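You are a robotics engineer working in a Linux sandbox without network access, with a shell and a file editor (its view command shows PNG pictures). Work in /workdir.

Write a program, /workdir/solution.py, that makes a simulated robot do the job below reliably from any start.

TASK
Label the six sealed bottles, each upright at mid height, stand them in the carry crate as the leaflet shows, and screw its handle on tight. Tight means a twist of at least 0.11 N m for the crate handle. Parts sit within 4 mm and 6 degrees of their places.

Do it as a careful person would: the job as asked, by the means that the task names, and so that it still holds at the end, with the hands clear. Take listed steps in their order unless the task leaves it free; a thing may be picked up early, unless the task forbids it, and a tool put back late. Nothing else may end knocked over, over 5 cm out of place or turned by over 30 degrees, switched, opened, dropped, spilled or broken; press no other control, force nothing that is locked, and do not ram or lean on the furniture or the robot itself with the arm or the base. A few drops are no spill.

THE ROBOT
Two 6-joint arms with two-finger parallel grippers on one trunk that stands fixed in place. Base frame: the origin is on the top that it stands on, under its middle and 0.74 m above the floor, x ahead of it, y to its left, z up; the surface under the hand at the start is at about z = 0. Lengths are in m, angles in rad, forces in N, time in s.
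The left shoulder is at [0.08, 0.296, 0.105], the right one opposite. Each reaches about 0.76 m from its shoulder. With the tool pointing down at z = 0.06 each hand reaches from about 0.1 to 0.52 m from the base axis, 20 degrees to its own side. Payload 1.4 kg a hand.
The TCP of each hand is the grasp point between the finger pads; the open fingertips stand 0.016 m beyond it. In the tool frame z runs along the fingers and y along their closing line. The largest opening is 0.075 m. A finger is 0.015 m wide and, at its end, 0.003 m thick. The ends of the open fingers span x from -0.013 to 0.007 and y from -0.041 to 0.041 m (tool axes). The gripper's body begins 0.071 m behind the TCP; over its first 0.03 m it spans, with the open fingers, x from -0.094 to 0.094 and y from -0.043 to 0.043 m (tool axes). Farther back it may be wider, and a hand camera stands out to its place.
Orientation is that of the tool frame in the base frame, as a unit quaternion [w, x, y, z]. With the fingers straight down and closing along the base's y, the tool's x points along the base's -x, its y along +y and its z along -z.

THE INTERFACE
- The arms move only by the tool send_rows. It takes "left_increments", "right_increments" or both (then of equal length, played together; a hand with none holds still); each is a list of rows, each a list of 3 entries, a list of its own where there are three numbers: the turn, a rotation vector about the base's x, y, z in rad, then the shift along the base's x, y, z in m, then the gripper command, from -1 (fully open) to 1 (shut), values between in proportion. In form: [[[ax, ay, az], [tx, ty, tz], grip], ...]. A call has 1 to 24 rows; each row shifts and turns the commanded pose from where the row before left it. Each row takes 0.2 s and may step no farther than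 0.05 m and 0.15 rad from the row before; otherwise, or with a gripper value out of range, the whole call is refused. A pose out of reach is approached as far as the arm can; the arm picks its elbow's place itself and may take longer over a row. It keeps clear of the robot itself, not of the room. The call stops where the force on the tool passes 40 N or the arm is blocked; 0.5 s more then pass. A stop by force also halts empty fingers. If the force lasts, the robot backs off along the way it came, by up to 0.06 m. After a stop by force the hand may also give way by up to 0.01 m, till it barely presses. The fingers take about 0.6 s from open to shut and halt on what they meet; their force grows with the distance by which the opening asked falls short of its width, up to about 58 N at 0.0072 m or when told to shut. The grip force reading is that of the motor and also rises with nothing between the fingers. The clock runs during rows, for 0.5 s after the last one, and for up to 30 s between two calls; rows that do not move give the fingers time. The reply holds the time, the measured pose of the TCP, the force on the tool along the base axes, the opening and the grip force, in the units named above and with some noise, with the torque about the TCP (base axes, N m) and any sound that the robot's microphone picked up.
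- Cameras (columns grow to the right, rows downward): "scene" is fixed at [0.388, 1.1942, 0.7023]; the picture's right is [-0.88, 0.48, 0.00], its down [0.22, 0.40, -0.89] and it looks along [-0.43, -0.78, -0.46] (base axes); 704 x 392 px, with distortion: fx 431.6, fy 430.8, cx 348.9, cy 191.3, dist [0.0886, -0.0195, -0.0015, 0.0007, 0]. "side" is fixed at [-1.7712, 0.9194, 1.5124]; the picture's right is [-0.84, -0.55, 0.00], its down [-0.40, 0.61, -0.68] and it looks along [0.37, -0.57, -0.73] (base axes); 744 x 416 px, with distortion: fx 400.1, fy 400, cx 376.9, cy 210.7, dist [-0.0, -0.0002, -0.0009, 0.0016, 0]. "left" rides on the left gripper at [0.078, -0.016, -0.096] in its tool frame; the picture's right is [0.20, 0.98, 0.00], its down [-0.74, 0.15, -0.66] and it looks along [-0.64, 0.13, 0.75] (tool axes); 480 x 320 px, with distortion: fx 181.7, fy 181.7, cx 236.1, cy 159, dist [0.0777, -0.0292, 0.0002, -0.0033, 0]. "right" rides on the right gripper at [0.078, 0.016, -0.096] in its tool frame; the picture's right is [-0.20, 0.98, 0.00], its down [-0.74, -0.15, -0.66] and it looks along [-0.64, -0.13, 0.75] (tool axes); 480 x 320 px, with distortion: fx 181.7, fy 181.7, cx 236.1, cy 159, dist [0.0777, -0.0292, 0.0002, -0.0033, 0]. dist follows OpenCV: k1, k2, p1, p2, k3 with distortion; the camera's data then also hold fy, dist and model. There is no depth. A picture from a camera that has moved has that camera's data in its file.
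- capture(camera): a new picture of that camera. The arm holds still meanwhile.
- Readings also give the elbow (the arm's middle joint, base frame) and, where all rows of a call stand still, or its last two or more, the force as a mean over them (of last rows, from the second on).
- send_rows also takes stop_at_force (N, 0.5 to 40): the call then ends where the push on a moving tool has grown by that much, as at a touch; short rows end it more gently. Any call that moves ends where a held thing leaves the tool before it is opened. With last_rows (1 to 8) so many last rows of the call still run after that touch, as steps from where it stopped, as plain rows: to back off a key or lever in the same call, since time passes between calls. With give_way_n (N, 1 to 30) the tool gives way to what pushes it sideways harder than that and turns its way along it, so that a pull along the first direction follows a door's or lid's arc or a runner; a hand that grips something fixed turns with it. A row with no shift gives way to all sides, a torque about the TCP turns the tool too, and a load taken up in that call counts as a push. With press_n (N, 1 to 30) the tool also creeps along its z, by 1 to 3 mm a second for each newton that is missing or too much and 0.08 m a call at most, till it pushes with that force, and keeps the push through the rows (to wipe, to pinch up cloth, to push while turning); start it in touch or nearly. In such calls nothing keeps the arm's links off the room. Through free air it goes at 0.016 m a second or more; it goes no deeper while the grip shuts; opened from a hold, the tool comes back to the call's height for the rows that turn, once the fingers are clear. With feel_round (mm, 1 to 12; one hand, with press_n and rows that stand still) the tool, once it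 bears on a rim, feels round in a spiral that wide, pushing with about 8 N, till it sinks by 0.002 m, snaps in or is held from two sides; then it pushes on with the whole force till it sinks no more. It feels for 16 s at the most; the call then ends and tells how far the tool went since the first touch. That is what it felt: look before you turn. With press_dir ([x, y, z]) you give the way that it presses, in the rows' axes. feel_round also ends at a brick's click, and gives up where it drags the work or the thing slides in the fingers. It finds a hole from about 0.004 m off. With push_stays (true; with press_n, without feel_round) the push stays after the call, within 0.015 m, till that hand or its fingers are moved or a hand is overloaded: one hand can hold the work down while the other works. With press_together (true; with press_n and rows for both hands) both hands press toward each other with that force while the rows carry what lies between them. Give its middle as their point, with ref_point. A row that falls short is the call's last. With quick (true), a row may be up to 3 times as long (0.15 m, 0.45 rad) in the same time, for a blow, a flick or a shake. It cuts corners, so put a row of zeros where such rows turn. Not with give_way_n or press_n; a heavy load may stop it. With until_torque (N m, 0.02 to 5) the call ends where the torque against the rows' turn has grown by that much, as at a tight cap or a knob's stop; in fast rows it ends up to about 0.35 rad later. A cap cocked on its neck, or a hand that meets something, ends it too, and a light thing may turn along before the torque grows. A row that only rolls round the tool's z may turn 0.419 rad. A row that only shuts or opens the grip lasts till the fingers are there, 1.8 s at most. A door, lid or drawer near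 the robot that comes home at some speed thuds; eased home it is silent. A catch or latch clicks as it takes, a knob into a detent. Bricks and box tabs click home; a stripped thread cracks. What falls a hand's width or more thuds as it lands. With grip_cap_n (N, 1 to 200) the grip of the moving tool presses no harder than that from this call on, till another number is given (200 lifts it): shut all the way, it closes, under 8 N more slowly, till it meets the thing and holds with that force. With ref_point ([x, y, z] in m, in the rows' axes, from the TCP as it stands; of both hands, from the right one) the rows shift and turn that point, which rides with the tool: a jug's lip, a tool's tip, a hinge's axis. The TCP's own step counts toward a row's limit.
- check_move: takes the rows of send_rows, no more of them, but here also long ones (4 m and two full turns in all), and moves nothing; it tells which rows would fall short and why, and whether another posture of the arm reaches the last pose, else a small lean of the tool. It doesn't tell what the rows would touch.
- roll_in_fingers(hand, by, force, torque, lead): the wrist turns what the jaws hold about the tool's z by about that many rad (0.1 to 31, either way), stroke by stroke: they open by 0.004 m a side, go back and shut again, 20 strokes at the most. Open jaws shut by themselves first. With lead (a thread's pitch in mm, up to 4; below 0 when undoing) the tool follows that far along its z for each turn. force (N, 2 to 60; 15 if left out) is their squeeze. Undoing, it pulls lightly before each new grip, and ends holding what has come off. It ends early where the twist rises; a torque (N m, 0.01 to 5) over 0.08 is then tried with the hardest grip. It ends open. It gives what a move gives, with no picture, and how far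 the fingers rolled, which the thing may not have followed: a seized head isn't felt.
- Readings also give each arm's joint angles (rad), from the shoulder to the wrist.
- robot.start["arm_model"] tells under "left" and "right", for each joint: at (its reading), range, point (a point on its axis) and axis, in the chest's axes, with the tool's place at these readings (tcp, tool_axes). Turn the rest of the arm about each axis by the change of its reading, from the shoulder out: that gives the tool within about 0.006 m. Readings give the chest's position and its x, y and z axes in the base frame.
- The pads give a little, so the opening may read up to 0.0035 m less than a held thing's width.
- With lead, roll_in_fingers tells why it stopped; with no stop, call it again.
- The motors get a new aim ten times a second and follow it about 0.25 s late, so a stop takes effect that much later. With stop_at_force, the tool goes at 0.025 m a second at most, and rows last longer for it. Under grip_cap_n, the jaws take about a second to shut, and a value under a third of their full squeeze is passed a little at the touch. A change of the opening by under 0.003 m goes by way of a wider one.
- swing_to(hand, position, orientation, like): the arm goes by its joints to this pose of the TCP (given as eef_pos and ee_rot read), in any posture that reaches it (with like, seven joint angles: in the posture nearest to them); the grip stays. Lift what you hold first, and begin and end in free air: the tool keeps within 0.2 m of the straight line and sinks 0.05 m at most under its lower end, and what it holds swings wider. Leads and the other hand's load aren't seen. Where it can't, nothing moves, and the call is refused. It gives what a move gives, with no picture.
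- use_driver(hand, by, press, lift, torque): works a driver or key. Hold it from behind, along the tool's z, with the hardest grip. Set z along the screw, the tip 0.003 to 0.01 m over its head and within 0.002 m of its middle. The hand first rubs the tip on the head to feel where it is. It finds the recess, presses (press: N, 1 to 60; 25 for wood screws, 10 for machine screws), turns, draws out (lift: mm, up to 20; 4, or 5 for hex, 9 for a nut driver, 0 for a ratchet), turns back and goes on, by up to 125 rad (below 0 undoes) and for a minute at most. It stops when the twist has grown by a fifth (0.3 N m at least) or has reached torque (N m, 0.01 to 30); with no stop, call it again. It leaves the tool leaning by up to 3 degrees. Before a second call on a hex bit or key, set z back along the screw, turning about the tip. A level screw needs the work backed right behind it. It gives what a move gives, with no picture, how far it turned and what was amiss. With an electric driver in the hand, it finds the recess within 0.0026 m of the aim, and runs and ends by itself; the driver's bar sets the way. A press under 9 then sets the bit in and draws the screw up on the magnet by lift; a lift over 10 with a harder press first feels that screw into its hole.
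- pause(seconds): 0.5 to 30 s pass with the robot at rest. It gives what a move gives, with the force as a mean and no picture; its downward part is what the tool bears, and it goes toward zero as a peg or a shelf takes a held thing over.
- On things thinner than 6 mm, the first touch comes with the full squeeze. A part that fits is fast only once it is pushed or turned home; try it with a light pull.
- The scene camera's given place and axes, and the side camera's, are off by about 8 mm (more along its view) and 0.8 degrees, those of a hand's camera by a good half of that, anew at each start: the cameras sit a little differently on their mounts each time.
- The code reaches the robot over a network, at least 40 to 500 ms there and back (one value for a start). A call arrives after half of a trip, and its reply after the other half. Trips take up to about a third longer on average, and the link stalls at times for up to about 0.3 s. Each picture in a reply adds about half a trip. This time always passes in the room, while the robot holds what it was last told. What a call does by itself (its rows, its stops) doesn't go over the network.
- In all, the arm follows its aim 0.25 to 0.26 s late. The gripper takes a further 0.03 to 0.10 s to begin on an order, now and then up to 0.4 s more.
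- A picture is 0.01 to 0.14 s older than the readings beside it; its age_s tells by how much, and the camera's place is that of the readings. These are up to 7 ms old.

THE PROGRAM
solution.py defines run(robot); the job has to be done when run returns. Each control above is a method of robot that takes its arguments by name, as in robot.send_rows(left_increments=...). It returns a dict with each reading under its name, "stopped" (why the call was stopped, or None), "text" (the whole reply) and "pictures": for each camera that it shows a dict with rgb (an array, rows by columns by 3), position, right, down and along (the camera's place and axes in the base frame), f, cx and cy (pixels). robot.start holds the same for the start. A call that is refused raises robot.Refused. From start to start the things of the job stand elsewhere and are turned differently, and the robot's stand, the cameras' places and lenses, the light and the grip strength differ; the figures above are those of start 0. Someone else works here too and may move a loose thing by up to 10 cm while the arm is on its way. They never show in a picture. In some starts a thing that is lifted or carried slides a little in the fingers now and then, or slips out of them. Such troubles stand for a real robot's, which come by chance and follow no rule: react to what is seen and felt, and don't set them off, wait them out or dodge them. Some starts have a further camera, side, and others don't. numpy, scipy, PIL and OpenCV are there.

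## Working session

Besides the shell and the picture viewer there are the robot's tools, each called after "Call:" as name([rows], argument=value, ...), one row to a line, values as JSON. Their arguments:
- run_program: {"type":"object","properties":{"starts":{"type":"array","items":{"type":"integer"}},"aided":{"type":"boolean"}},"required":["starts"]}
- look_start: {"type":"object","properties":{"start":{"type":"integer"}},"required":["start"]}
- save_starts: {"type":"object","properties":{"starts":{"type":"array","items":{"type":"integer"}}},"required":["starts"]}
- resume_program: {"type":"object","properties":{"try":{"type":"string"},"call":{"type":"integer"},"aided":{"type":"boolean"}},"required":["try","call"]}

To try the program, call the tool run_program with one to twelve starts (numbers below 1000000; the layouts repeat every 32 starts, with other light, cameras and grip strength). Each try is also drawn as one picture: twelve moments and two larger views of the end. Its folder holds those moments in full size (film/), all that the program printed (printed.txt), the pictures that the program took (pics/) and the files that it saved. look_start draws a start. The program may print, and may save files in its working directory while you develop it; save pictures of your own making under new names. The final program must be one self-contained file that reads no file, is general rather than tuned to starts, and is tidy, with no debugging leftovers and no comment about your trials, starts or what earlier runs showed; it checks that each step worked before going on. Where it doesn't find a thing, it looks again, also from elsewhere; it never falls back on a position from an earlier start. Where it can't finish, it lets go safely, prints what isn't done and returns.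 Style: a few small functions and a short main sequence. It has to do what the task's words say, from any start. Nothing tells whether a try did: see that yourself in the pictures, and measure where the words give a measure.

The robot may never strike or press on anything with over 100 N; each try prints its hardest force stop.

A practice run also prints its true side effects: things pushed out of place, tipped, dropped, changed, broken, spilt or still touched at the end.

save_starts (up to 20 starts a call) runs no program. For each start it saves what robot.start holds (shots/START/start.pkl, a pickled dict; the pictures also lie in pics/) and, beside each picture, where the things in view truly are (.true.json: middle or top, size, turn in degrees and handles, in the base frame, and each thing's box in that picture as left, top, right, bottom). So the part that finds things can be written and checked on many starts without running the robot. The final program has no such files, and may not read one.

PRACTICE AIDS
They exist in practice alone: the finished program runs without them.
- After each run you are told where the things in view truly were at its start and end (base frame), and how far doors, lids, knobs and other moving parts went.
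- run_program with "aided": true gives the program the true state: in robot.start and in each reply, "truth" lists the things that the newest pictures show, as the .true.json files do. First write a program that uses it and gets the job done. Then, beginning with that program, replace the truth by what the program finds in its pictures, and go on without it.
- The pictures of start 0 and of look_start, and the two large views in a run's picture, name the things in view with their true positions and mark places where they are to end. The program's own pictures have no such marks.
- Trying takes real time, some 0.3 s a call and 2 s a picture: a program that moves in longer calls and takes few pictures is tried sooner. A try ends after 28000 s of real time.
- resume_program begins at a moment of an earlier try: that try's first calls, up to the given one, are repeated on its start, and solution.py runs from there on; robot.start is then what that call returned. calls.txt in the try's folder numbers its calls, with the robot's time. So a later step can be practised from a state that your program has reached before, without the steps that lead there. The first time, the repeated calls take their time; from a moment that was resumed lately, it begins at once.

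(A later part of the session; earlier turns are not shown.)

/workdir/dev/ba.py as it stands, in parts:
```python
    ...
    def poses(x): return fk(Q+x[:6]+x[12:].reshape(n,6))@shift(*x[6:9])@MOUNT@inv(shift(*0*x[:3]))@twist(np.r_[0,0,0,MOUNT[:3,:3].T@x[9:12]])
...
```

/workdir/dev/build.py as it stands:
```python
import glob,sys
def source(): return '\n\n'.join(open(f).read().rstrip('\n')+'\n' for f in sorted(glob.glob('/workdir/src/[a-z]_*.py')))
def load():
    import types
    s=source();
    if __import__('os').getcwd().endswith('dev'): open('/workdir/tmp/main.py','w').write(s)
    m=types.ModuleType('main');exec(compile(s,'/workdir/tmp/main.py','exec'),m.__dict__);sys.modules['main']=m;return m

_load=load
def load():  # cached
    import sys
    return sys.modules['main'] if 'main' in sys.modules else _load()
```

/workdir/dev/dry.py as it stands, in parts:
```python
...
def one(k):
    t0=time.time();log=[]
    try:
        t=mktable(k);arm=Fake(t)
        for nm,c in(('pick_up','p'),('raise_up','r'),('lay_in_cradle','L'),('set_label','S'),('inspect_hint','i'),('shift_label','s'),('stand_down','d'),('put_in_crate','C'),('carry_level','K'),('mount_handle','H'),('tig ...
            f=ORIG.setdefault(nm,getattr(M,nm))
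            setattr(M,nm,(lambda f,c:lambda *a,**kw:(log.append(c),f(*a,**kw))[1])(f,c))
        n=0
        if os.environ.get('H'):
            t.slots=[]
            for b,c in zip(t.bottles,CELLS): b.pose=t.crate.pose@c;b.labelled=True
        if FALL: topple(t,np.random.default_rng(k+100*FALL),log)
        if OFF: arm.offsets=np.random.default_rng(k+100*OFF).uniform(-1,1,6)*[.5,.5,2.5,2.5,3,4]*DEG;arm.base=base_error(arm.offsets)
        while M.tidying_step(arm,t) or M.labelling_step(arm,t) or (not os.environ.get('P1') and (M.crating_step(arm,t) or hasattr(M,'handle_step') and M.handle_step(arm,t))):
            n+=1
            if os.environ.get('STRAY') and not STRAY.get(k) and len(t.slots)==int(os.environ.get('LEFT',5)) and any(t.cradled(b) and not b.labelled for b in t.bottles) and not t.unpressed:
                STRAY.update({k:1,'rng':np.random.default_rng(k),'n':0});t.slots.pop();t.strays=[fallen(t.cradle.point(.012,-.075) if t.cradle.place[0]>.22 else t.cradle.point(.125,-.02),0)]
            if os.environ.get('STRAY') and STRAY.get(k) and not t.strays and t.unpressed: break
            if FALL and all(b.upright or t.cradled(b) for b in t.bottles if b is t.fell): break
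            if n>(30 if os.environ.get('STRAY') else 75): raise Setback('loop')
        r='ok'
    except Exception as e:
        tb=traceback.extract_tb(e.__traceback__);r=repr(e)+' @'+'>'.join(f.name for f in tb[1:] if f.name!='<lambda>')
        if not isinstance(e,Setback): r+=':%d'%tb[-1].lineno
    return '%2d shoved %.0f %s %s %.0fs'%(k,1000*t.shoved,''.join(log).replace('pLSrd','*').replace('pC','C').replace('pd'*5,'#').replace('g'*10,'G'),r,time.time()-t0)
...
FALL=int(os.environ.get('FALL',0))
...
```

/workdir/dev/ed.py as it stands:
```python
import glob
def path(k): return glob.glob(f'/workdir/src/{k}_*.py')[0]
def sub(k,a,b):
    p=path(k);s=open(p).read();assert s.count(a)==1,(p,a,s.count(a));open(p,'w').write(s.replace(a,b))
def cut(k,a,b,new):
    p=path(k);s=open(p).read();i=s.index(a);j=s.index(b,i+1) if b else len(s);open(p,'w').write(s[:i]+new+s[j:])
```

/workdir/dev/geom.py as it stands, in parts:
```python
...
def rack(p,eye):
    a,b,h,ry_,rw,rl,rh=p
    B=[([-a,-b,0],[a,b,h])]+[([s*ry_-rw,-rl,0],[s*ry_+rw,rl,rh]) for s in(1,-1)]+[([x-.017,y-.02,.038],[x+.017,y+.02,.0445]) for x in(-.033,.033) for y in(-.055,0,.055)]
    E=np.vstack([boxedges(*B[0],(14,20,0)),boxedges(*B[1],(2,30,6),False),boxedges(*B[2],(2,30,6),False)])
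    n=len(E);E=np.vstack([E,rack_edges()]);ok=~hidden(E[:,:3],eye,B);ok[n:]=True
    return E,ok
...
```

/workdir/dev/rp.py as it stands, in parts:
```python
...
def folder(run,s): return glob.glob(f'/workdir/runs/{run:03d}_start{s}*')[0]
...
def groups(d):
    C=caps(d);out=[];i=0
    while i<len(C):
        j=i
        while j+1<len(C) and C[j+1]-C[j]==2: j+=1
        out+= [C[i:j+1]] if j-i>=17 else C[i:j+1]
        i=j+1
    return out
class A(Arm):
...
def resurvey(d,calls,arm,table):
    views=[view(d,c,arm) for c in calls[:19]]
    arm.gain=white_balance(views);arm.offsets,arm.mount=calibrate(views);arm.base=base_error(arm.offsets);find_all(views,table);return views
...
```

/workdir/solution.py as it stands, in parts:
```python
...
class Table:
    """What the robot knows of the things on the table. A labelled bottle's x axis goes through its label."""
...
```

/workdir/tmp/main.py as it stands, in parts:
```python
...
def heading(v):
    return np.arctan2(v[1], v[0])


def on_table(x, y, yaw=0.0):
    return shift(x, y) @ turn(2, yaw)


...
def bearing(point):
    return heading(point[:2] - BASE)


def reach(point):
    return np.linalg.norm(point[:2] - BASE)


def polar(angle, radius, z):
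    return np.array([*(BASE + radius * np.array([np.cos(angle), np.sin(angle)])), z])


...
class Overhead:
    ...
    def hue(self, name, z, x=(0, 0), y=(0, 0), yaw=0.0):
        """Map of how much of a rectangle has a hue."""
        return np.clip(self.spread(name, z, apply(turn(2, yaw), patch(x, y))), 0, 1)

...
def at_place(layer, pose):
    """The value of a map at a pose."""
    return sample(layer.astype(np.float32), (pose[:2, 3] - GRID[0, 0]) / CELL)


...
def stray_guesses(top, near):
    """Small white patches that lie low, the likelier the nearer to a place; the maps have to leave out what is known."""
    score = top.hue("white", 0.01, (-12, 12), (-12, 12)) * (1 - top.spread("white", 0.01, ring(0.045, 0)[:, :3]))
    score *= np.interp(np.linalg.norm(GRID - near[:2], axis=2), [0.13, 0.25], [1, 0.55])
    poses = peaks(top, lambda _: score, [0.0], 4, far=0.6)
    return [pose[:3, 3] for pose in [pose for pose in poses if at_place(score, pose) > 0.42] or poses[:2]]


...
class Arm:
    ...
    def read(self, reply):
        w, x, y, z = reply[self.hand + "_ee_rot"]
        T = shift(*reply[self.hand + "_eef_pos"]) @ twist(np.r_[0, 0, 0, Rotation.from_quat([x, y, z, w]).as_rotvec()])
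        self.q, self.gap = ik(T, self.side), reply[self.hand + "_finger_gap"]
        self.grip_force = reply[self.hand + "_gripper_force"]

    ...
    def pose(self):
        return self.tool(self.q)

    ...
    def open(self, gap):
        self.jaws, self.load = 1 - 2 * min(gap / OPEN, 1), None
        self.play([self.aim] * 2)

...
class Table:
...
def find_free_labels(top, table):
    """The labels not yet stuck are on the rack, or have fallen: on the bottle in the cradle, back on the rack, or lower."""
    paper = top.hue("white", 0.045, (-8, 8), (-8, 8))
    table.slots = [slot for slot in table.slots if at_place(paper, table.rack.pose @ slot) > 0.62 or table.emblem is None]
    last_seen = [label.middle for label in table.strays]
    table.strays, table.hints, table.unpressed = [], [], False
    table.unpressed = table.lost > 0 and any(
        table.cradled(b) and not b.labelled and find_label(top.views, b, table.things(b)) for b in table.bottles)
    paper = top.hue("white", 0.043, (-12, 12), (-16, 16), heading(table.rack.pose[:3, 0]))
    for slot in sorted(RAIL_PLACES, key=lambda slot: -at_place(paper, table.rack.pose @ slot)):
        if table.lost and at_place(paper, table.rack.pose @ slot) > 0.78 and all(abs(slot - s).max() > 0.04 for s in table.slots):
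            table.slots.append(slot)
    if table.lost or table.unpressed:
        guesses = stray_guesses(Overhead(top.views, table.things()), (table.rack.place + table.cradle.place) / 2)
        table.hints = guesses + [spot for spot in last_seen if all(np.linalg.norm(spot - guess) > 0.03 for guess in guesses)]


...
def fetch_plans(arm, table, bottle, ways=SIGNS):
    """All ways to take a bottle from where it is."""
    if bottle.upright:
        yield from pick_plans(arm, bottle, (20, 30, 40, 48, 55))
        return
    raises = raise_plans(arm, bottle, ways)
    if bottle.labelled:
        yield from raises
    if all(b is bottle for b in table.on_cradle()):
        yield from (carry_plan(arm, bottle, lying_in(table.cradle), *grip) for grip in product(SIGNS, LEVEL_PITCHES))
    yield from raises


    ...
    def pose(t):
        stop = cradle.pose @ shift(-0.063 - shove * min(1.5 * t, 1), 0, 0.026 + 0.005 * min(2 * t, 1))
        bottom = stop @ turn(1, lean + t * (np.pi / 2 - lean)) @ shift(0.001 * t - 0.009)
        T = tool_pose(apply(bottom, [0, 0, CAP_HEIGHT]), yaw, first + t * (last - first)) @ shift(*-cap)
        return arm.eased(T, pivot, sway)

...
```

```bash
cd /workdir/dev; cat > /tmp/e1.py <<'EOF'
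from ed import *
sub('g',"(20, 30, 40, 48, 55)","(20, 30, 40, 48, 55, 62, 70)")
sub('f',"""    paper = top.hue("white", 0.045, (-8, 8), (-8, 8))
    table.slots = [slot for slot in table.slots if at_place(paper, table.rack.pose @ slot) > 0.62 or table.emblem is None]
""","""    paper = sum(top.hue("white", 0.041, wing, (-16, 16), heading(table.rack.pose[:3, 0])) for wing in ((-14, -10), (10, 14))) / 2
    table.slots = [slot for slot in table.slots if at_place(paper, table.rack.pose @ slot) > 0.55 or table.emblem is None]
""")
sub('f',"""    paper = top.hue("white", 0.043, (-12, 12), (-16, 16), heading(table.rack.pose[:3, 0]))
""","")
sub('f',"""or have fallen: on the bottle in the cradle, back on the rack, or lower.\"\"\"
""","""or have fallen: on the bottle in the cradle, back on the rack, or lower.

    A rail may show through a label, so the paper is looked for to both sides of it.
    \"\"\"
""")
sub('d',"""    return [pose[:3, 3] for pose in [pose for pose in poses if at_place(score, pose) > 0.42] or poses[:2]]
""","""    faint = [pose[:3, 3] for pose in poses[:2] if np.linalg.norm(pose[:3, 3] - near) < 0.19 and at_place(score, pose) > 0.2]
    return [pose[:3, 3] for pose in poses if at_place(score, pose) > 0.42] or faint
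""")
s=open('dry.py').read()
if 'FAR' not in s:
    s=s.replace("        if FALL: topple","        if os.environ.get('FAR'):\n            b=max(t.bottles,key=lambda b:reach(b.middle));b.pose=on_table(*polar(bearing(b.middle),float(os.environ['FAR']),0)[:2])\n        if FALL: topple",1)
    open('dry.py','w').write(s)
EOF
PYTHONPATH=. python /tmp/e1.py; (FAR=0.645 python dry.py 24 3; FAR=0.675 OFF=1 python dry.py 24 3) 2>&1 | tail; cat ../src/k_crate.py; grep -h "label" ../runs/049*/log.txt | grep "spin err" | awk '{print $(NF-2)}' | sort -n | tr '\n' ' '
```

```text
24 shoved 0 *****pd*pdCCCCCCHtttttttt ok 7s
 3 shoved 0 *****pd*CCCCCCHtttttttt ok 6s
24 shoved 0 *****pd*pdCCCCCCHtttttttt ok 7s
 3 shoved 0 *****pd*CCCCCCHtttttttt ok 6s
# ------------------------------------------------------------------- crate

CRATE_PITCH = 15
# A bottle's way into a cell: its bottom's shift toward the side it leans to and its height (mm), its lean (degrees).
ENTRY = [(-5, 78, 15), (-5, 54, 15), (-5, 45, 15), (-5, 39, 15), (4, 35, 15), (3, 27, 8), (1, 17, 4), (0, 8, 2), (0, 0, 0)]
# How far (mm) the hand may trail each of the later ones before the bottle counts as stuck.
TRAIL = (7, 7, 7.5, 11, 13, 13, 11)
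RETRIES = np.array([[0, 0], [0, 4], [0, -4], [-7, 0], [7, 0], [-5, 6], [-5, -6], [5, 6], [5, -6]]) * MM


def row_of(table, colour):
    """The numbers of the cells for a colour. Amber takes the row toward the robot, unless a row is begun."""
    begun = [(table.cell_of(b) < 3) == (b.colour == "amber") for b in table.bottles if table.cell_of(b) is not None]
    amber_first = begun[0] if begun else table.crate.pose[0, 1] < 0
    return range(3) if amber_first == (colour == "amber") else range(3, 6)


def grip_yaw(table, bottle):
    """From where to grip a standing bottle so that its label looks outward when the hand faces the crate."""
    cell = table.crate.pose @ CELLS[row_of(table, bottle.colour)[1]]
    return bearing(cell[:3, 3]) + heading(bottle.pose[:3, 0]) - heading(cell[:3, 0])


def way_in(arm, cell, side, load):
    """The tool's poses for the ENTRY into a cell; the low edge of the leaning bottom finds the opening."""
    frame = shift(*cell[:3, 3]) @ turn(2, side)
    upright = inv(frame) @ cell @ inv(load.pose)
    return [arm.eased(frame @ shift(s * MM, 0, z * MM) @ turn(1, lean * DEG) @ upright,
                      apply(frame, [0, 0, max(z * MM, 0.03)]), 4 * DEG) for s, z, lean in ENTRY]


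def entry_plan(arm, cell, pitch, aside, side):
    """Bring a bottle to a cell from a side; its grip has a pitch and is turned aside from facing the cell."""
    cap = apply(cell, [0, 0, CAP_HEIGHT])
    load = as_load(Thing(BOTTLE, cell), tool_pose(cap, bearing(cap) + aside, pitch))
    path = way_in(arm, cell, side, load)
    look = arm.eased(shift(0.07 * np.cos(side), 0.07 * np.sin(side)) @ path[0])
    clear = arm.eased(path[-1] @ shift(z=-0.045))
    return Plan(cell=cell, side=side, look=look, load=load,
                legs=[([look], CAP_GAP, load), (path[::2], CAP_GAP, None), ([path[-1], clear], 0.042, None)])


def open_sides(table, cell):
    """The directions in which no crated bottle stands beside a cell, those toward the arm first."""
    gaps = np.array([b.place - cell[:3, 3] for b in table.crated()] + [[1, 1, 0]])[:, :2]
    for side in bearing(cell[:3, 3]) + np.pi + ASIDE * 1.25:
        lane = np.outer(np.arange(0, 0.1, 0.01), [np.cos(side), np.sin(side)])
        if np.linalg.norm(gaps[:, None] - lane, axis=2).min() > 0.054:
            yield side


def crate_plans(arm, table, bottles, number):
    """Ways to take one of some standing bottles to a cell with its label outward."""
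    cell, fixed = table.crate.pose @ CELLS[number], table.things(table.crate, *table.loose())
    for pitch, aside in product((CRATE_PITCH, 19, 24), ASIDE[:7] * 0.75):
        entries = (entry_plan(arm, cell, pitch * DEG, aside, side) for side in open_sides(table, cell))
        for entry in islice((e for e in entries if room_for(arm, e.legs, fixed) > 0.005), 2):
            for bottle in bottles:
                pick = pick_plan(arm, bottle, bottle.pose @ inv(entry.load.pose))
                if arm.reaches(pick.ready, pick.grip, pick.lifted):
                    yield Plan(pick=pick, entry=entry, number=number, legs=pick.legs + entry.legs)


def lower_in(arm, path):
    """Go down a way in with a light shiver. If the bottle sticks, go back up and tell so."""
    for k, trail in enumerate(TRAIL, 1):
        poses = straight(path[k - 1], path[k], 0.002)
        arm.play([arm.joints(T) + 0.3 * SHIVER * (-1) ** n for n, T in enumerate(poses)] + [arm.joints(path[k])])
        if arm.pose[2, 3] - path[k][2, 3] > trail * MM:
            arm.glide(*path[k - 1::-1], step=0.006)
            return False
    return True


def put_in_crate(arm, table, plan):
    bottle, entry = plan.pick.bottle, plan.entry
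    for attempt, offset in enumerate(RETRIES):
        if attempt % 3 == 0:
            if attempt:
                arm.glide(entry.look, step=0.01)
            else:
                arm.travel(entry.look, table.things(bottle))
                arm.settle(entry.look, tries=1)
            view = arm.look()
            if set_down_if_slid(arm, table, view):
                return
            cell = table.crate.pose @ CELLS[plan.number]
            cell = locate_crate(arm, view, table) @ cell
        path = way_in(arm, shift(*apply(turn(2, entry.side), [*offset, 0])) @ cell, entry.side, arm.load)
        arm.glide(path[0], step=0.01)
        arm.settle(path[1], 0.001)
        if lower_in(arm, path[1:]):
            break
    else:
        arm.glide(path[0], entry.look, step=0.01)
        raise Setback("the bottle does not go into its cell")
    arm.glide(shift(z=-0.003) @ path[-1], step=0.004)
    bottle.pose = table.crate.pose @ CELLS[plan.number]
    arm.open(0.042)
    arm.glide(arm.eased(path[-1] @ shift(z=-0.045)), step=0.01)


def locate_crate(arm, view, table):
    """Locate the crate together with the bottles in it."""
    crated = table.crated()
    others = table.things(table.crate, arm.load.thing, *crated)
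    move = locate(arm, view, table.crate, others, [(CRATE, np.eye(4))] + [(BOTTLE, cell) for cell in crated.values()])
    for bottle, cell in crated.items():
        bottle.pose = table.crate.pose @ cell
    return move


def crating_step(arm, table):
    """Do the next piece of filling the crate, far cells first. Tells whether there was one."""
    taken = [table.cell_of(b) for b in table.bottles]
    empty = [n for n in range(6) if n not in taken]
    if not empty:
        return False
    number = max(empty, key=lambda n: reach((table.crate.pose @ CELLS[n])[:3, 3]))
    bottles = [b for b in table.loose() if number in row_of(table, b.colour)]
    bottles.sort(key=lambda b: np.linalg.norm(b.middle - table.crate.place))
    blocked = []
    for plan in crate_plans(arm, table, [b for b in bottles if b.upright and b.spin_known], number):
        if room_for(arm, plan.pick.legs, table.things(*table.loose())) > 0.002:
            plan.in_way = in_way(arm, plan.legs, [b for b in table.loose() if b is not plan.pick.bottle], 0.007)
            if not plan.in_way:
                pick_up(arm, table, plan.pick)
                put_in_crate(arm, table, plan)
                return True
            blocked.append(plan)
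    plan = min(blocked, key=lambda p: len(p.in_way), default=Plan(in_way=[], legs=[]))
    if not move_bottle(arm, table, plan.in_way + bottles, plan.legs):
        raise Setback("no bottle can be got at")
    return True
-170.2 -169.5 -166.6 -166.6 -159.7 -158.3 -152.8 -148.2 -147.9 -144.1 -142.8 -142.8 -139.2 -111.9 -111.9 -100.8 -95.1 -87.3 -70.6 -61.2 -29.1 -18.2 -11.7 -10.0 -8.6 -8.0 -7.0 -6.0 -4.6 -4.4 -2.4 -2.4 -2.3 -2.3 -2.2 -2.2 -2.2 -2.1 -1.9 -1.7 -1.3 -1.2 -1.0 -1.0 -0.8 -0.7 -0.6 -0.6 -0.6 -0.5 -0.4 -0.2 -0.2 -0.2 -0.1 -0.1 -0.1 -0.0 0.2 0.2 0.3 0.3 0.5 0.6 0.6 0.7 0.7 0.7 0.8 0.9 1.3 1.4 1.4 1.5 1.5 1.5 1.6 1.7 1.8 1.9 1.9 1.9 2.0 2.3 2.3 2.5 2.5 2.5 2.6 2.7 3.4 3.5 3.5 3.7 3.7 3.7 3.9 3.9 4.0 4.3 4.4 4.9 5.2 5.3 6.5 6.6 7.0 8.4 9.2 62.0 62.1 74.0 137.7 137.7 137.8 137.8 158.8 160.7 168.4 177.4 177.7 
```

```bash
cd /workdir/dev; python -c "import build;open('../solution.py','w').write(build.source())"; cp -r ../src ../src_bak_052; cat > /tmp/r.py <<'EOF'
from rp import *
from multiprocessing import Pool
def job(k):
    d=folder(51,70006);G=[g for g in groups(d) if isinstance(g,list)]
    arm,t=A(),Table();t.emblem=1
    resurvey(d,G[k],arm,t)
    return k,[s[:2,3] for s in t.slots],t.hints,t.lost
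with Pool(2) as P:
    for o in P.imap(job,[1,2]): print(o,flush=True)
EOF
time PYTHONPATH=$PYTHONPATH:. python /tmp/r.py
```

```text
(1, [array([-0.033,  0.   ]), array([-0.033,  0.055]), array([ 0.033, -0.055]), array([0.033, 0.   ]), array([0.033, 0.055])], [], 1)
(2, [array([-0.033,  0.055]), array([ 0.033, -0.055]), array([0.033, 0.   ]), array([0.033, 0.055])], [], 2)
real	0m20.516s
user	0m37.852s
sys	0m0.317s
```

Call:
save_starts(starts=[80022,80024,80025,80026,80027,80028])

```text
shots/80022: start.pkl, pics/000_scene.true.json, pics/000_right.true.json, pics/000_left.true.json, pics/000_side.true.json
shots/80024: start.pkl, pics/000_scene.true.json, pics/000_right.true.json, pics/000_left.true.json, pics/000_side.true.json
shots/80025: start.pkl, pics/000_scene.true.json, pics/000_right.true.json, pics/000_left.true.json, pics/000_side.true.json
shots/80026: start.pkl, pics/000_scene.true.json, pics/000_right.true.json, pics/000_left.true.json, pics/000_side.true.json
shots/80027: start.pkl, pics/000_scene.true.json, pics/000_right.true.json, pics/000_left.true.json, pics/000_side.true.json
shots/80028: start.pkl, pics/000_scene.true.json, pics/000_right.true.json, pics/000_left.true.json, pics/000_side.true.json
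```

Call:
run_program(starts=[80022,80024,80025,80026,80027,80028])

```text
start 80022: the program ran to its end; ended at 1569 s after 710 calls; force stops 0; side effects: none; picture: runs/053_start80022/film.png
truly, at the start (base frame, m): carry crate middle [0.419, 0.356, 0.031], turned 9.0 degrees; sealed bottle middle [0.229, 0.521, 0.079], turned 123.0 degrees; sticky label middle [0.175, 0.196, 0.042], turned -157.0 degrees; sealed bottle middle [0.436, 0.488, 0.079], turned -36.0 degrees; sticky label middle [0.196, 0.145, 0.042], turned -157.0 degrees; sealed bottle middle [0.347, 0.541, 0.079], turned -61.0 degrees; sticky label middle [0.218, 0.095, 0.042], turned -157.0 degrees; sealed bottle middle [0.129, 0.706, 0.079], turned 139.0 degrees; sticky label middle [0.235, 0.222, 0.042], turned -157.0 degrees; sealed bottle middle [0.294, 0.676, 0.079], turned -83.0 degrees; sticky label middle [0.257, 0.171, 0.042], turned -157.0 degrees; sealed bottle middle [0.489, 0.661, 0.079], turned 110.0 degrees; sticky label middle [0.279, 0.121, 0.042], turned -157.0 degrees; crate handle middle [0.382, 0.219, 0.088], turned -64.0 degrees; drip tray middle [0.428, -0.315, 0.011], turned -90.0 degrees; stand base middle [0.318, -0.315, 0.111], turned -90.0 degrees
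truly, at the end (base frame, m): carry crate middle [0.419, 0.357, 0.031], turned 8.0 degrees; sealed bottle middle [0.471, 0.401, 0.083], turned -18.0 degrees; sticky label middle [0.416, 0.412, 0.077], turned -179.0 degrees; sealed bottle middle [0.361, 0.384, 0.083], turned -154.0 degrees; sticky label middle [0.361, 0.405, 0.079], turned 177.0 degrees; sealed bottle middle [0.416, 0.39, 0.083], turned 173.0 degrees; sticky label middle [0.481, 0.308, 0.078], turned -1.0 degrees; sealed bottle middle [0.371, 0.314, 0.083], turned 151.0 degrees; sticky label middle [0.468, 0.422, 0.079], turned -172.0 degrees; sealed bottle middle [0.426, 0.322, 0.083], turned -32.0 degrees; sticky label middle [0.371, 0.292, 0.079], turned 3.0 degrees; sealed bottle middle [0.481, 0.33, 0.083], turned 155.0 degrees; sticky label middle [0.431, 0.301, 0.08], turned 12.0 degrees; crate handle middle [0.419, 0.357, 0.126], turned 9.0 degrees; stand base middle [0.318, -0.315, 0.111], turned -90.0 degrees; thumb nut middle [0.223, -0.232, 0.008], turned 90.0 degrees
done

start 80024: the program ran to its end; ended at 1939 s after 779 calls; force stops 0; side effects: none; picture: runs/053_start80024/film.png
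truly, at the start (base frame, m): carry crate middle [0.404, 0.379, 0.031], turned 2.0 degrees; sealed bottle middle [0.135, 0.516, 0.079], turned -24.0 degrees; sealed bottle middle [0.24, 0.531, 0.079], turned -62.0 degrees; sealed bottle middle [0.39, 0.598, 0.079], turned 155.0 degrees; sealed bottle middle [0.043, 0.613, 0.079], turned 161.0 degrees; sticky label middle [0.312, 0.184, 0.042], turned 171.0 degrees; sealed bottle middle [0.183, 0.647, 0.079], turned -144.0 degrees; sealed bottle middle [0.551, 0.68, 0.079], turned 102.0 degrees; crate handle middle [0.437, 0.16, 0.088], turned -119.0 degrees; drip tray middle [0.428, -0.315, 0.011], turned -90.0 degrees; stand base middle [0.318, -0.315, 0.111], turned -90.0 degrees; funnel rail middle [0.509, -0.315, 0.018], turned -90.0 degrees; rail rest middle [0.509, -0.315, 0.007], turned -90.0 degrees; handle stand middle [0.437, 0.16, 0.02], turned -119.0 degrees; filling funnel middle [0.436, -0.103, 0.041], turned -90.0 degrees; bottle cradle middle [0.253, 0.395, 0.018], turned -90.0 degrees
truly, at the end (base frame, m): carry crate middle [0.404, 0.379, 0.031], turned 1.0 degrees; sealed bottle middle [0.405, 0.414, 0.083], turned 168.0 degrees; sticky label middle [0.402, 0.435, 0.082], turned -175.0 degrees; sealed bottle middle [0.349, 0.411, 0.083], turned 154.0 degrees; sticky label middle [0.462, 0.325, 0.081], turned 0.0 degrees; sealed bottle middle [0.461, 0.416, 0.083], turned 21.0 degrees; sticky label middle [0.462, 0.437, 0.083], turned 176.0 degrees; sealed bottle middle [0.462, 0.347, 0.083], turned 149.0 degrees; sticky label middle [0.347, 0.432, 0.081], turned -177.0 degrees; sealed bottle middle [0.406, 0.345, 0.083], turned -117.0 degrees; sealed bottle middle [0.351, 0.342, 0.083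], turned 129.0 degrees; crate handle middle [0.404, 0.379, 0.126], turned -136.0 degrees; stand base middle [0.318, -0.315, 0.111], turned -90.0 degrees; bottle cradle middle [0.253, 0.392, 0.018], turned -97.0 degrees; drip tray middle [0.428, -0.315, 0.011], turned -90.0 degrees; funnel rail middle [0.509, -0.315, 0.018], turned -90.0 degrees
truly, parts that move: light switch rocker turns from -7 (shut) to 7 (open) degrees: 7 at the start, 7 to 7 on the way, 7 at the end
setback: stopped in row 7 (left hand): the held thing left the tool; the commanded pose is now the measured one
done

start 80025: the program ran to its end; ended at 1794 s after 709 calls; force stops 0; side effects: none; picture: runs/053_start80025/film.png
truly, at the start (base frame, m): carry crate middle [0.394, 0.361, 0.031], turned 77.0 degrees; sealed bottle middle [0.158, 0.471, 0.079], turned -15.0 degrees; sticky label middle [0.258, 0.183, 0.042], turned -177.0 degrees; sealed bottle middle [0.314, 0.564, 0.079], turned -118.0 degrees; sticky label middle [0.26, 0.128, 0.042], turned -177.0 degrees; sealed bottle middle [0.427, 0.562, 0.079], turned 17.0 degrees; sealed bottle middle [0.237, 0.68, 0.079], turned 68.0 degrees; sticky label middle [0.324, 0.186, 0.042], turned -177.0 degrees; sealed bottle middle [0.333, 0.663, 0.079], turned 18.0 degrees; sticky label middle [0.326, 0.131, 0.042], turned -177.0 degrees; sealed bottle middle [0.417, 0.671, 0.079], turned 161.0 degrees; crate handle middle [0.451, 0.163, 0.088], turned -71.0 degrees; drip tray middle [0.428, -0.315, 0.011], turned -90.0 degrees; stand base middle [0.318, -0.315, 0.111], turned -90.0 degrees; funnel rail middle [0.509, -0.315, 0.018], turned -90.0 degrees; rail rest middle [0.509, -0.315, 0.007],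 turned -90.0 degrees
truly, at the end (base frame, m): carry crate middle [0.394, 0.36, 0.031], turned 77.0 degrees; sealed bottle middle [0.362, 0.368, 0.083], turned -91.0 degrees; sticky label middle [0.341, 0.371, 0.08], turned -100.0 degrees; sealed bottle middle [0.375, 0.422, 0.083], turned 158.0 degrees; sealed bottle middle [0.349, 0.314, 0.083], turned -57.0 degrees; sealed bottle middle [0.429, 0.351, 0.083], turned 177.0 degrees; sticky label middle [0.356, 0.432, 0.081], turned -121.0 degrees; sealed bottle middle [0.442, 0.406, 0.083], turned 141.0 degrees; sticky label middle [0.332, 0.326, 0.081], turned -125.0 degrees; sealed bottle middle [0.416, 0.297, 0.083], turned -79.0 degrees; crate handle middle [0.394, 0.36, 0.126], turned -144.0 degrees; stand base middle [0.318, -0.315, 0.111], turned -90.0 degrees; drip tray middle [0.428, -0.315, 0.011], turned -90.0 degrees; bottle cradle middle [0.256, 0.38, 0.018], turned -93.0 degrees; spacer middle [0.223, -0.175, 0.025], turned -90.0 degrees; funnel rail middle [0.509, -0.315, 0.018], turned -90.0 degrees
done

start 80026: the program ran to its end; ended at 1819 s after 797 calls; force stops 0; side effects: none; picture: runs/053_start80026/film.png
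truly, at the start (base frame, m): carry crate middle [0.388, 0.369, 0.031], turned -100.0 degrees; sealed bottle middle [0.163, 0.424, 0.079], turned 145.0 degrees; sticky label middle [0.25, 0.195, 0.042], turned -166.0 degrees; sealed bottle middle [0.269, 0.522, 0.079], turned 52.0 degrees; sticky label middle [0.264, 0.142, 0.042], turned -166.0 degrees; sealed bottle middle [0.361, 0.533, 0.079], turned 94.0 degrees; sticky label middle [0.277, 0.089, 0.042], turned -166.0 degrees; sealed bottle middle [0.235, 0.628, 0.079], turned 46.0 degrees; sticky label middle [0.315, 0.211, 0.042], turned -166.0 degrees; sealed bottle middle [0.32, 0.646, 0.079], turned 95.0 degrees; sticky label middle [0.328, 0.158, 0.042], turned -166.0 degrees; sealed bottle middle [0.407, 0.608, 0.079], turned 81.0 degrees; sticky label middle [0.341, 0.105, 0.042], turned -166.0 degrees; crate handle middle [0.438, 0.169, 0.088], turned -74.0 degrees; drip tray middle [0.428, -0.315, 0.011], turned -90.0 degrees; stand base middle [0.318, -0.315, 0.111], turned -90.0 degrees
truly, at the end (base frame, m): carry crate middle [0.387, 0.368, 0.031], turned -100.0 degrees; sealed bottle middle [0.345, 0.319, 0.083], turned 88.0 degrees; sticky label middle [0.324, 0.322, 0.079], turned -99.0 degrees; sealed bottle middle [0.355, 0.375, 0.083], turned -5.0 degrees; sticky label middle [0.344, 0.434, 0.079], turned -102.0 degrees; sealed bottle middle [0.365, 0.43, 0.083], turned 52.0 degrees; sticky label middle [0.444, 0.36, 0.079], turned 83.0 degrees; sealed bottle middle [0.433, 0.418, 0.083], turned 163.0 degrees; sticky label middle [0.334, 0.38, 0.079], turned -102.0 degrees; sealed bottle middle [0.413, 0.307, 0.083], turned -148.0 degrees; sticky label middle [0.454, 0.415, 0.083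], turned 83.0 degrees; sealed bottle middle [0.423, 0.362, 0.083], turned -143.0 degrees; sticky label middle [0.434, 0.303, 0.078], turned 78.0 degrees; crate handle middle [0.387, 0.368, 0.126], turned -141.0 degrees; stand base middle [0.318, -0.315, 0.111], turned -90.0 degrees; thumb nut middle [0.223, -0.232, 0.008], turned 90.0 degrees
setback: stopped in row 6 (left hand): the held thing left the tool; the commanded pose is now the measured one
done

start 80027: the program ran to its end; ended at 2250 s after 1135 calls; force stops 0; side effects: none; picture: runs/053_start80027/film.png
truly, at the start (base frame, m): carry crate middle [0.431, 0.225, 0.031], turned -77.0 degrees; sealed bottle middle [0.156, 0.325, 0.079], turned -7.0 degrees; sticky label middle [0.236, 0.05, 0.042], turned 170.0 degrees; sealed bottle middle [0.316, 0.379, 0.079], turned -19.0 degrees; sticky label middle [0.227, -0.004, 0.042], turned 170.0 degrees; sealed bottle middle [0.479, 0.425, 0.079], turned -152.0 degrees; sticky label middle [0.217, -0.058, 0.042], turned 170.0 degrees; sealed bottle middle [0.085, 0.52, 0.079], turned -134.0 degrees; sticky label middle [0.301, 0.038, 0.042], turned 170.0 degrees; sealed bottle middle [0.262, 0.5, 0.079], turned 16.0 degrees; sticky label middle [0.291, -0.016, 0.042], turned 170.0 degrees; sealed bottle middle [0.352, 0.568, 0.079], turned 133.0 degrees; sticky label middle [0.282, -0.07, 0.042], turned 170.0 degrees; crate handle middle [0.46, 0.06, 0.088], turned -62.0 degrees; filling funnel middle [0.436, -0.253, 0.041], turned -90.0 degrees; filling funnel middle [0.348, -0.253, 0.041], turned -90.0 degrees
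truly, at the end (base frame, m): carry crate middle [0.433, 0.224, 0.031], turned -77.0 degrees; sealed bottle middle [0.413, 0.163, 0.083], turned 0.0 degrees; sticky label middle [0.502, 0.181, 0.08], turned 104.0 degrees; sealed bottle middle [0.388, 0.27, 0.083], turned -15.0 degrees; sticky label middle [0.489, 0.236, 0.08], turned 99.0 degrees; sealed bottle middle [0.401, 0.215, 0.083], turned -154.0 degrees; sealed bottle middle [0.481, 0.176, 0.083], turned -30.0 degrees; sticky label middle [0.367, 0.266, 0.079], turned -80.0 degrees; sealed bottle middle [0.467, 0.233, 0.083], turned 162.0 degrees; sealed bottle middle [0.456, 0.286, 0.083], turned -70.0 degrees; sticky label middle [0.392, 0.16, 0.08], turned -81.0 degrees; crate handle middle [0.433, 0.224, 0.126], turned -46.0 degrees; spacer middle [0.223, -0.325, 0.025], turned -90.0 degrees; stand base middle [0.318, -0.465, 0.111], turned -90.0 degrees; thumb nut middle [0.223, -0.382, 0.008], turned 90.0 degrees; filling funnel middle [0.26, -0.253, 0.041], turned -90.0 degrees
setback: a thing is not where it was
setback: a thing is not where it was
setback: a thing is not where it was
setback: a thing is not where it was
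setback: a thing is not where it was
setback: a thing is not where it was
setback: a thing is not where it was
setback: a thing is not where it was
done

start 80028: the program ran to its end; ended at 1781 s after 692 calls; force stops 0; side effects: none; picture: runs/053_start80028/film.png
truly, at the start (base frame, m): carry crate middle [0.415, 0.222, 0.031], turned -65.0 degrees; sealed bottle middle [0.207, 0.386, 0.079], turned -109.0 degrees; sticky label middle [0.248, 0.05, 0.042], turned 177.0 degrees; sealed bottle middle [0.295, 0.391, 0.079], turned -116.0 degrees; sticky label middle [0.245, -0.005, 0.042], turned 177.0 degrees; sealed bottle middle [0.385, 0.387, 0.079], turned 17.0 degrees; sticky label middle [0.242, -0.06, 0.042], turned 177.0 degrees; sealed bottle middle [0.18, 0.522, 0.079], turned -68.0 degrees; sticky label middle [0.314, 0.046, 0.042], turned 177.0 degrees; sealed bottle middle [0.462, 0.399, 0.079], turned 94.0 degrees; sticky label middle [0.311, -0.009, 0.042], turned 177.0 degrees; sealed bottle middle [0.451, 0.512, 0.079], turned 34.0 degrees; sticky label middle [0.308, -0.063, 0.042], turned 177.0 degrees; crate handle middle [0.466, 0.034, 0.088], turned -104.0 degrees; filling funnel middle [0.348, -0.253, 0.041], turned -90.0 degrees; filling funnel middle [0.436, -0.253, 0.041], turned -90.0 degrees
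truly, at the end (base frame, m): carry crate middle [0.414, 0.223, 0.031], turned -66.0 degrees; sealed bottle middle [0.407, 0.158, 0.083], turned -103.0 degrees; sticky label middle [0.388, 0.149, 0.079], turned -62.0 degrees; sealed bottle middle [0.384, 0.21, 0.083], turned -109.0 degrees; sticky label middle [0.444, 0.296, 0.08], turned 114.0 degrees; sealed bottle middle [0.362, 0.26, 0.083], turned 41.0 degrees; sticky label middle [0.467, 0.245, 0.079], turned 115.0 degrees; sealed bottle middle [0.424, 0.288, 0.083], turned 70.0 degrees; sticky label middle [0.364, 0.202, 0.08], turned -67.0 degrees; sealed bottle middle [0.448, 0.237, 0.083], turned -72.0 degrees; sticky label middle [0.343, 0.25, 0.079], turned -61.0 degrees; sealed bottle middle [0.47, 0.186, 0.083], turned -141.0 degrees; sticky label middle [0.49, 0.195, 0.078], turned 117.0 degrees; crate handle middle [0.414, 0.223, 0.126], turned -133.0 degrees; spacer middle [0.223, -0.325, 0.025], turned -90.0 degrees; stand base middle [0.318, -0.465, 0.111], turned -90.0 degrees
done
```

```bash
cd /workdir/runs; for s in 80022 80024 80025 80026 80027 80028; do stat -c '%y %n' 053_start$s/printed.txt | cut -c12-19,36-; done; cd ../dev; python rp.py 53 80027; python rp.py 53 80025
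```

```text
23:50:30 053_start80022/printed.txt
23:58:06 053_start80024/printed.txt
23:54:47 053_start80025/printed.txt
23:56:32 053_start80026/printed.txt
00:05:05 053_start80027/printed.txt
23:54:48 053_start80028/printed.txt
S[6-42] 45 52 61 S[67-105] S[111-149] S[155-193] S[199-237] S[243-281] S[287-325] 335 345 351 353 359 362 368 370 377 386 395 404 411 413 419 421 427 430 439 448 S[454-492] 502 512 518 520 526 529 534 536 545 554 563 573 579 581 589 592 597 600 607 616 S[622-660] 669 678 684 686 692 695 701 703 711 717 719 727 736 746 756 762 764 770 772 778 780 789 806 815 832 842 857 865 880 888 904 913 929 931 933 942 1012 1025 1042 1060 1077 1094 1111 1126
S[6-44] 51 61 70 80 86 88 94 97 103 106 115 125 134 142 148 150 156 159 164 166 174 184 194 202 208 210 216 219 225 228 237 247 256 266 272 274 280 283 289 291 300 310 319 328 334 336 342 345 351 354 363 373 382 390 396 398 404 407 413 415 423 439 448 465 475 492 500 515 523 538 547 562 564 566 574 588 603 620 637 654 671 688 701
```

```bash
cd /workdir/dev; python rp.py 53 80027 45 52 61 105 149 325 448 492 616; cp ../tmp/a.png ../tmp/b.png; python rp.py 53 80025 106 166 228 291 354 415 439 465 492
```

```text
(no output)
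```

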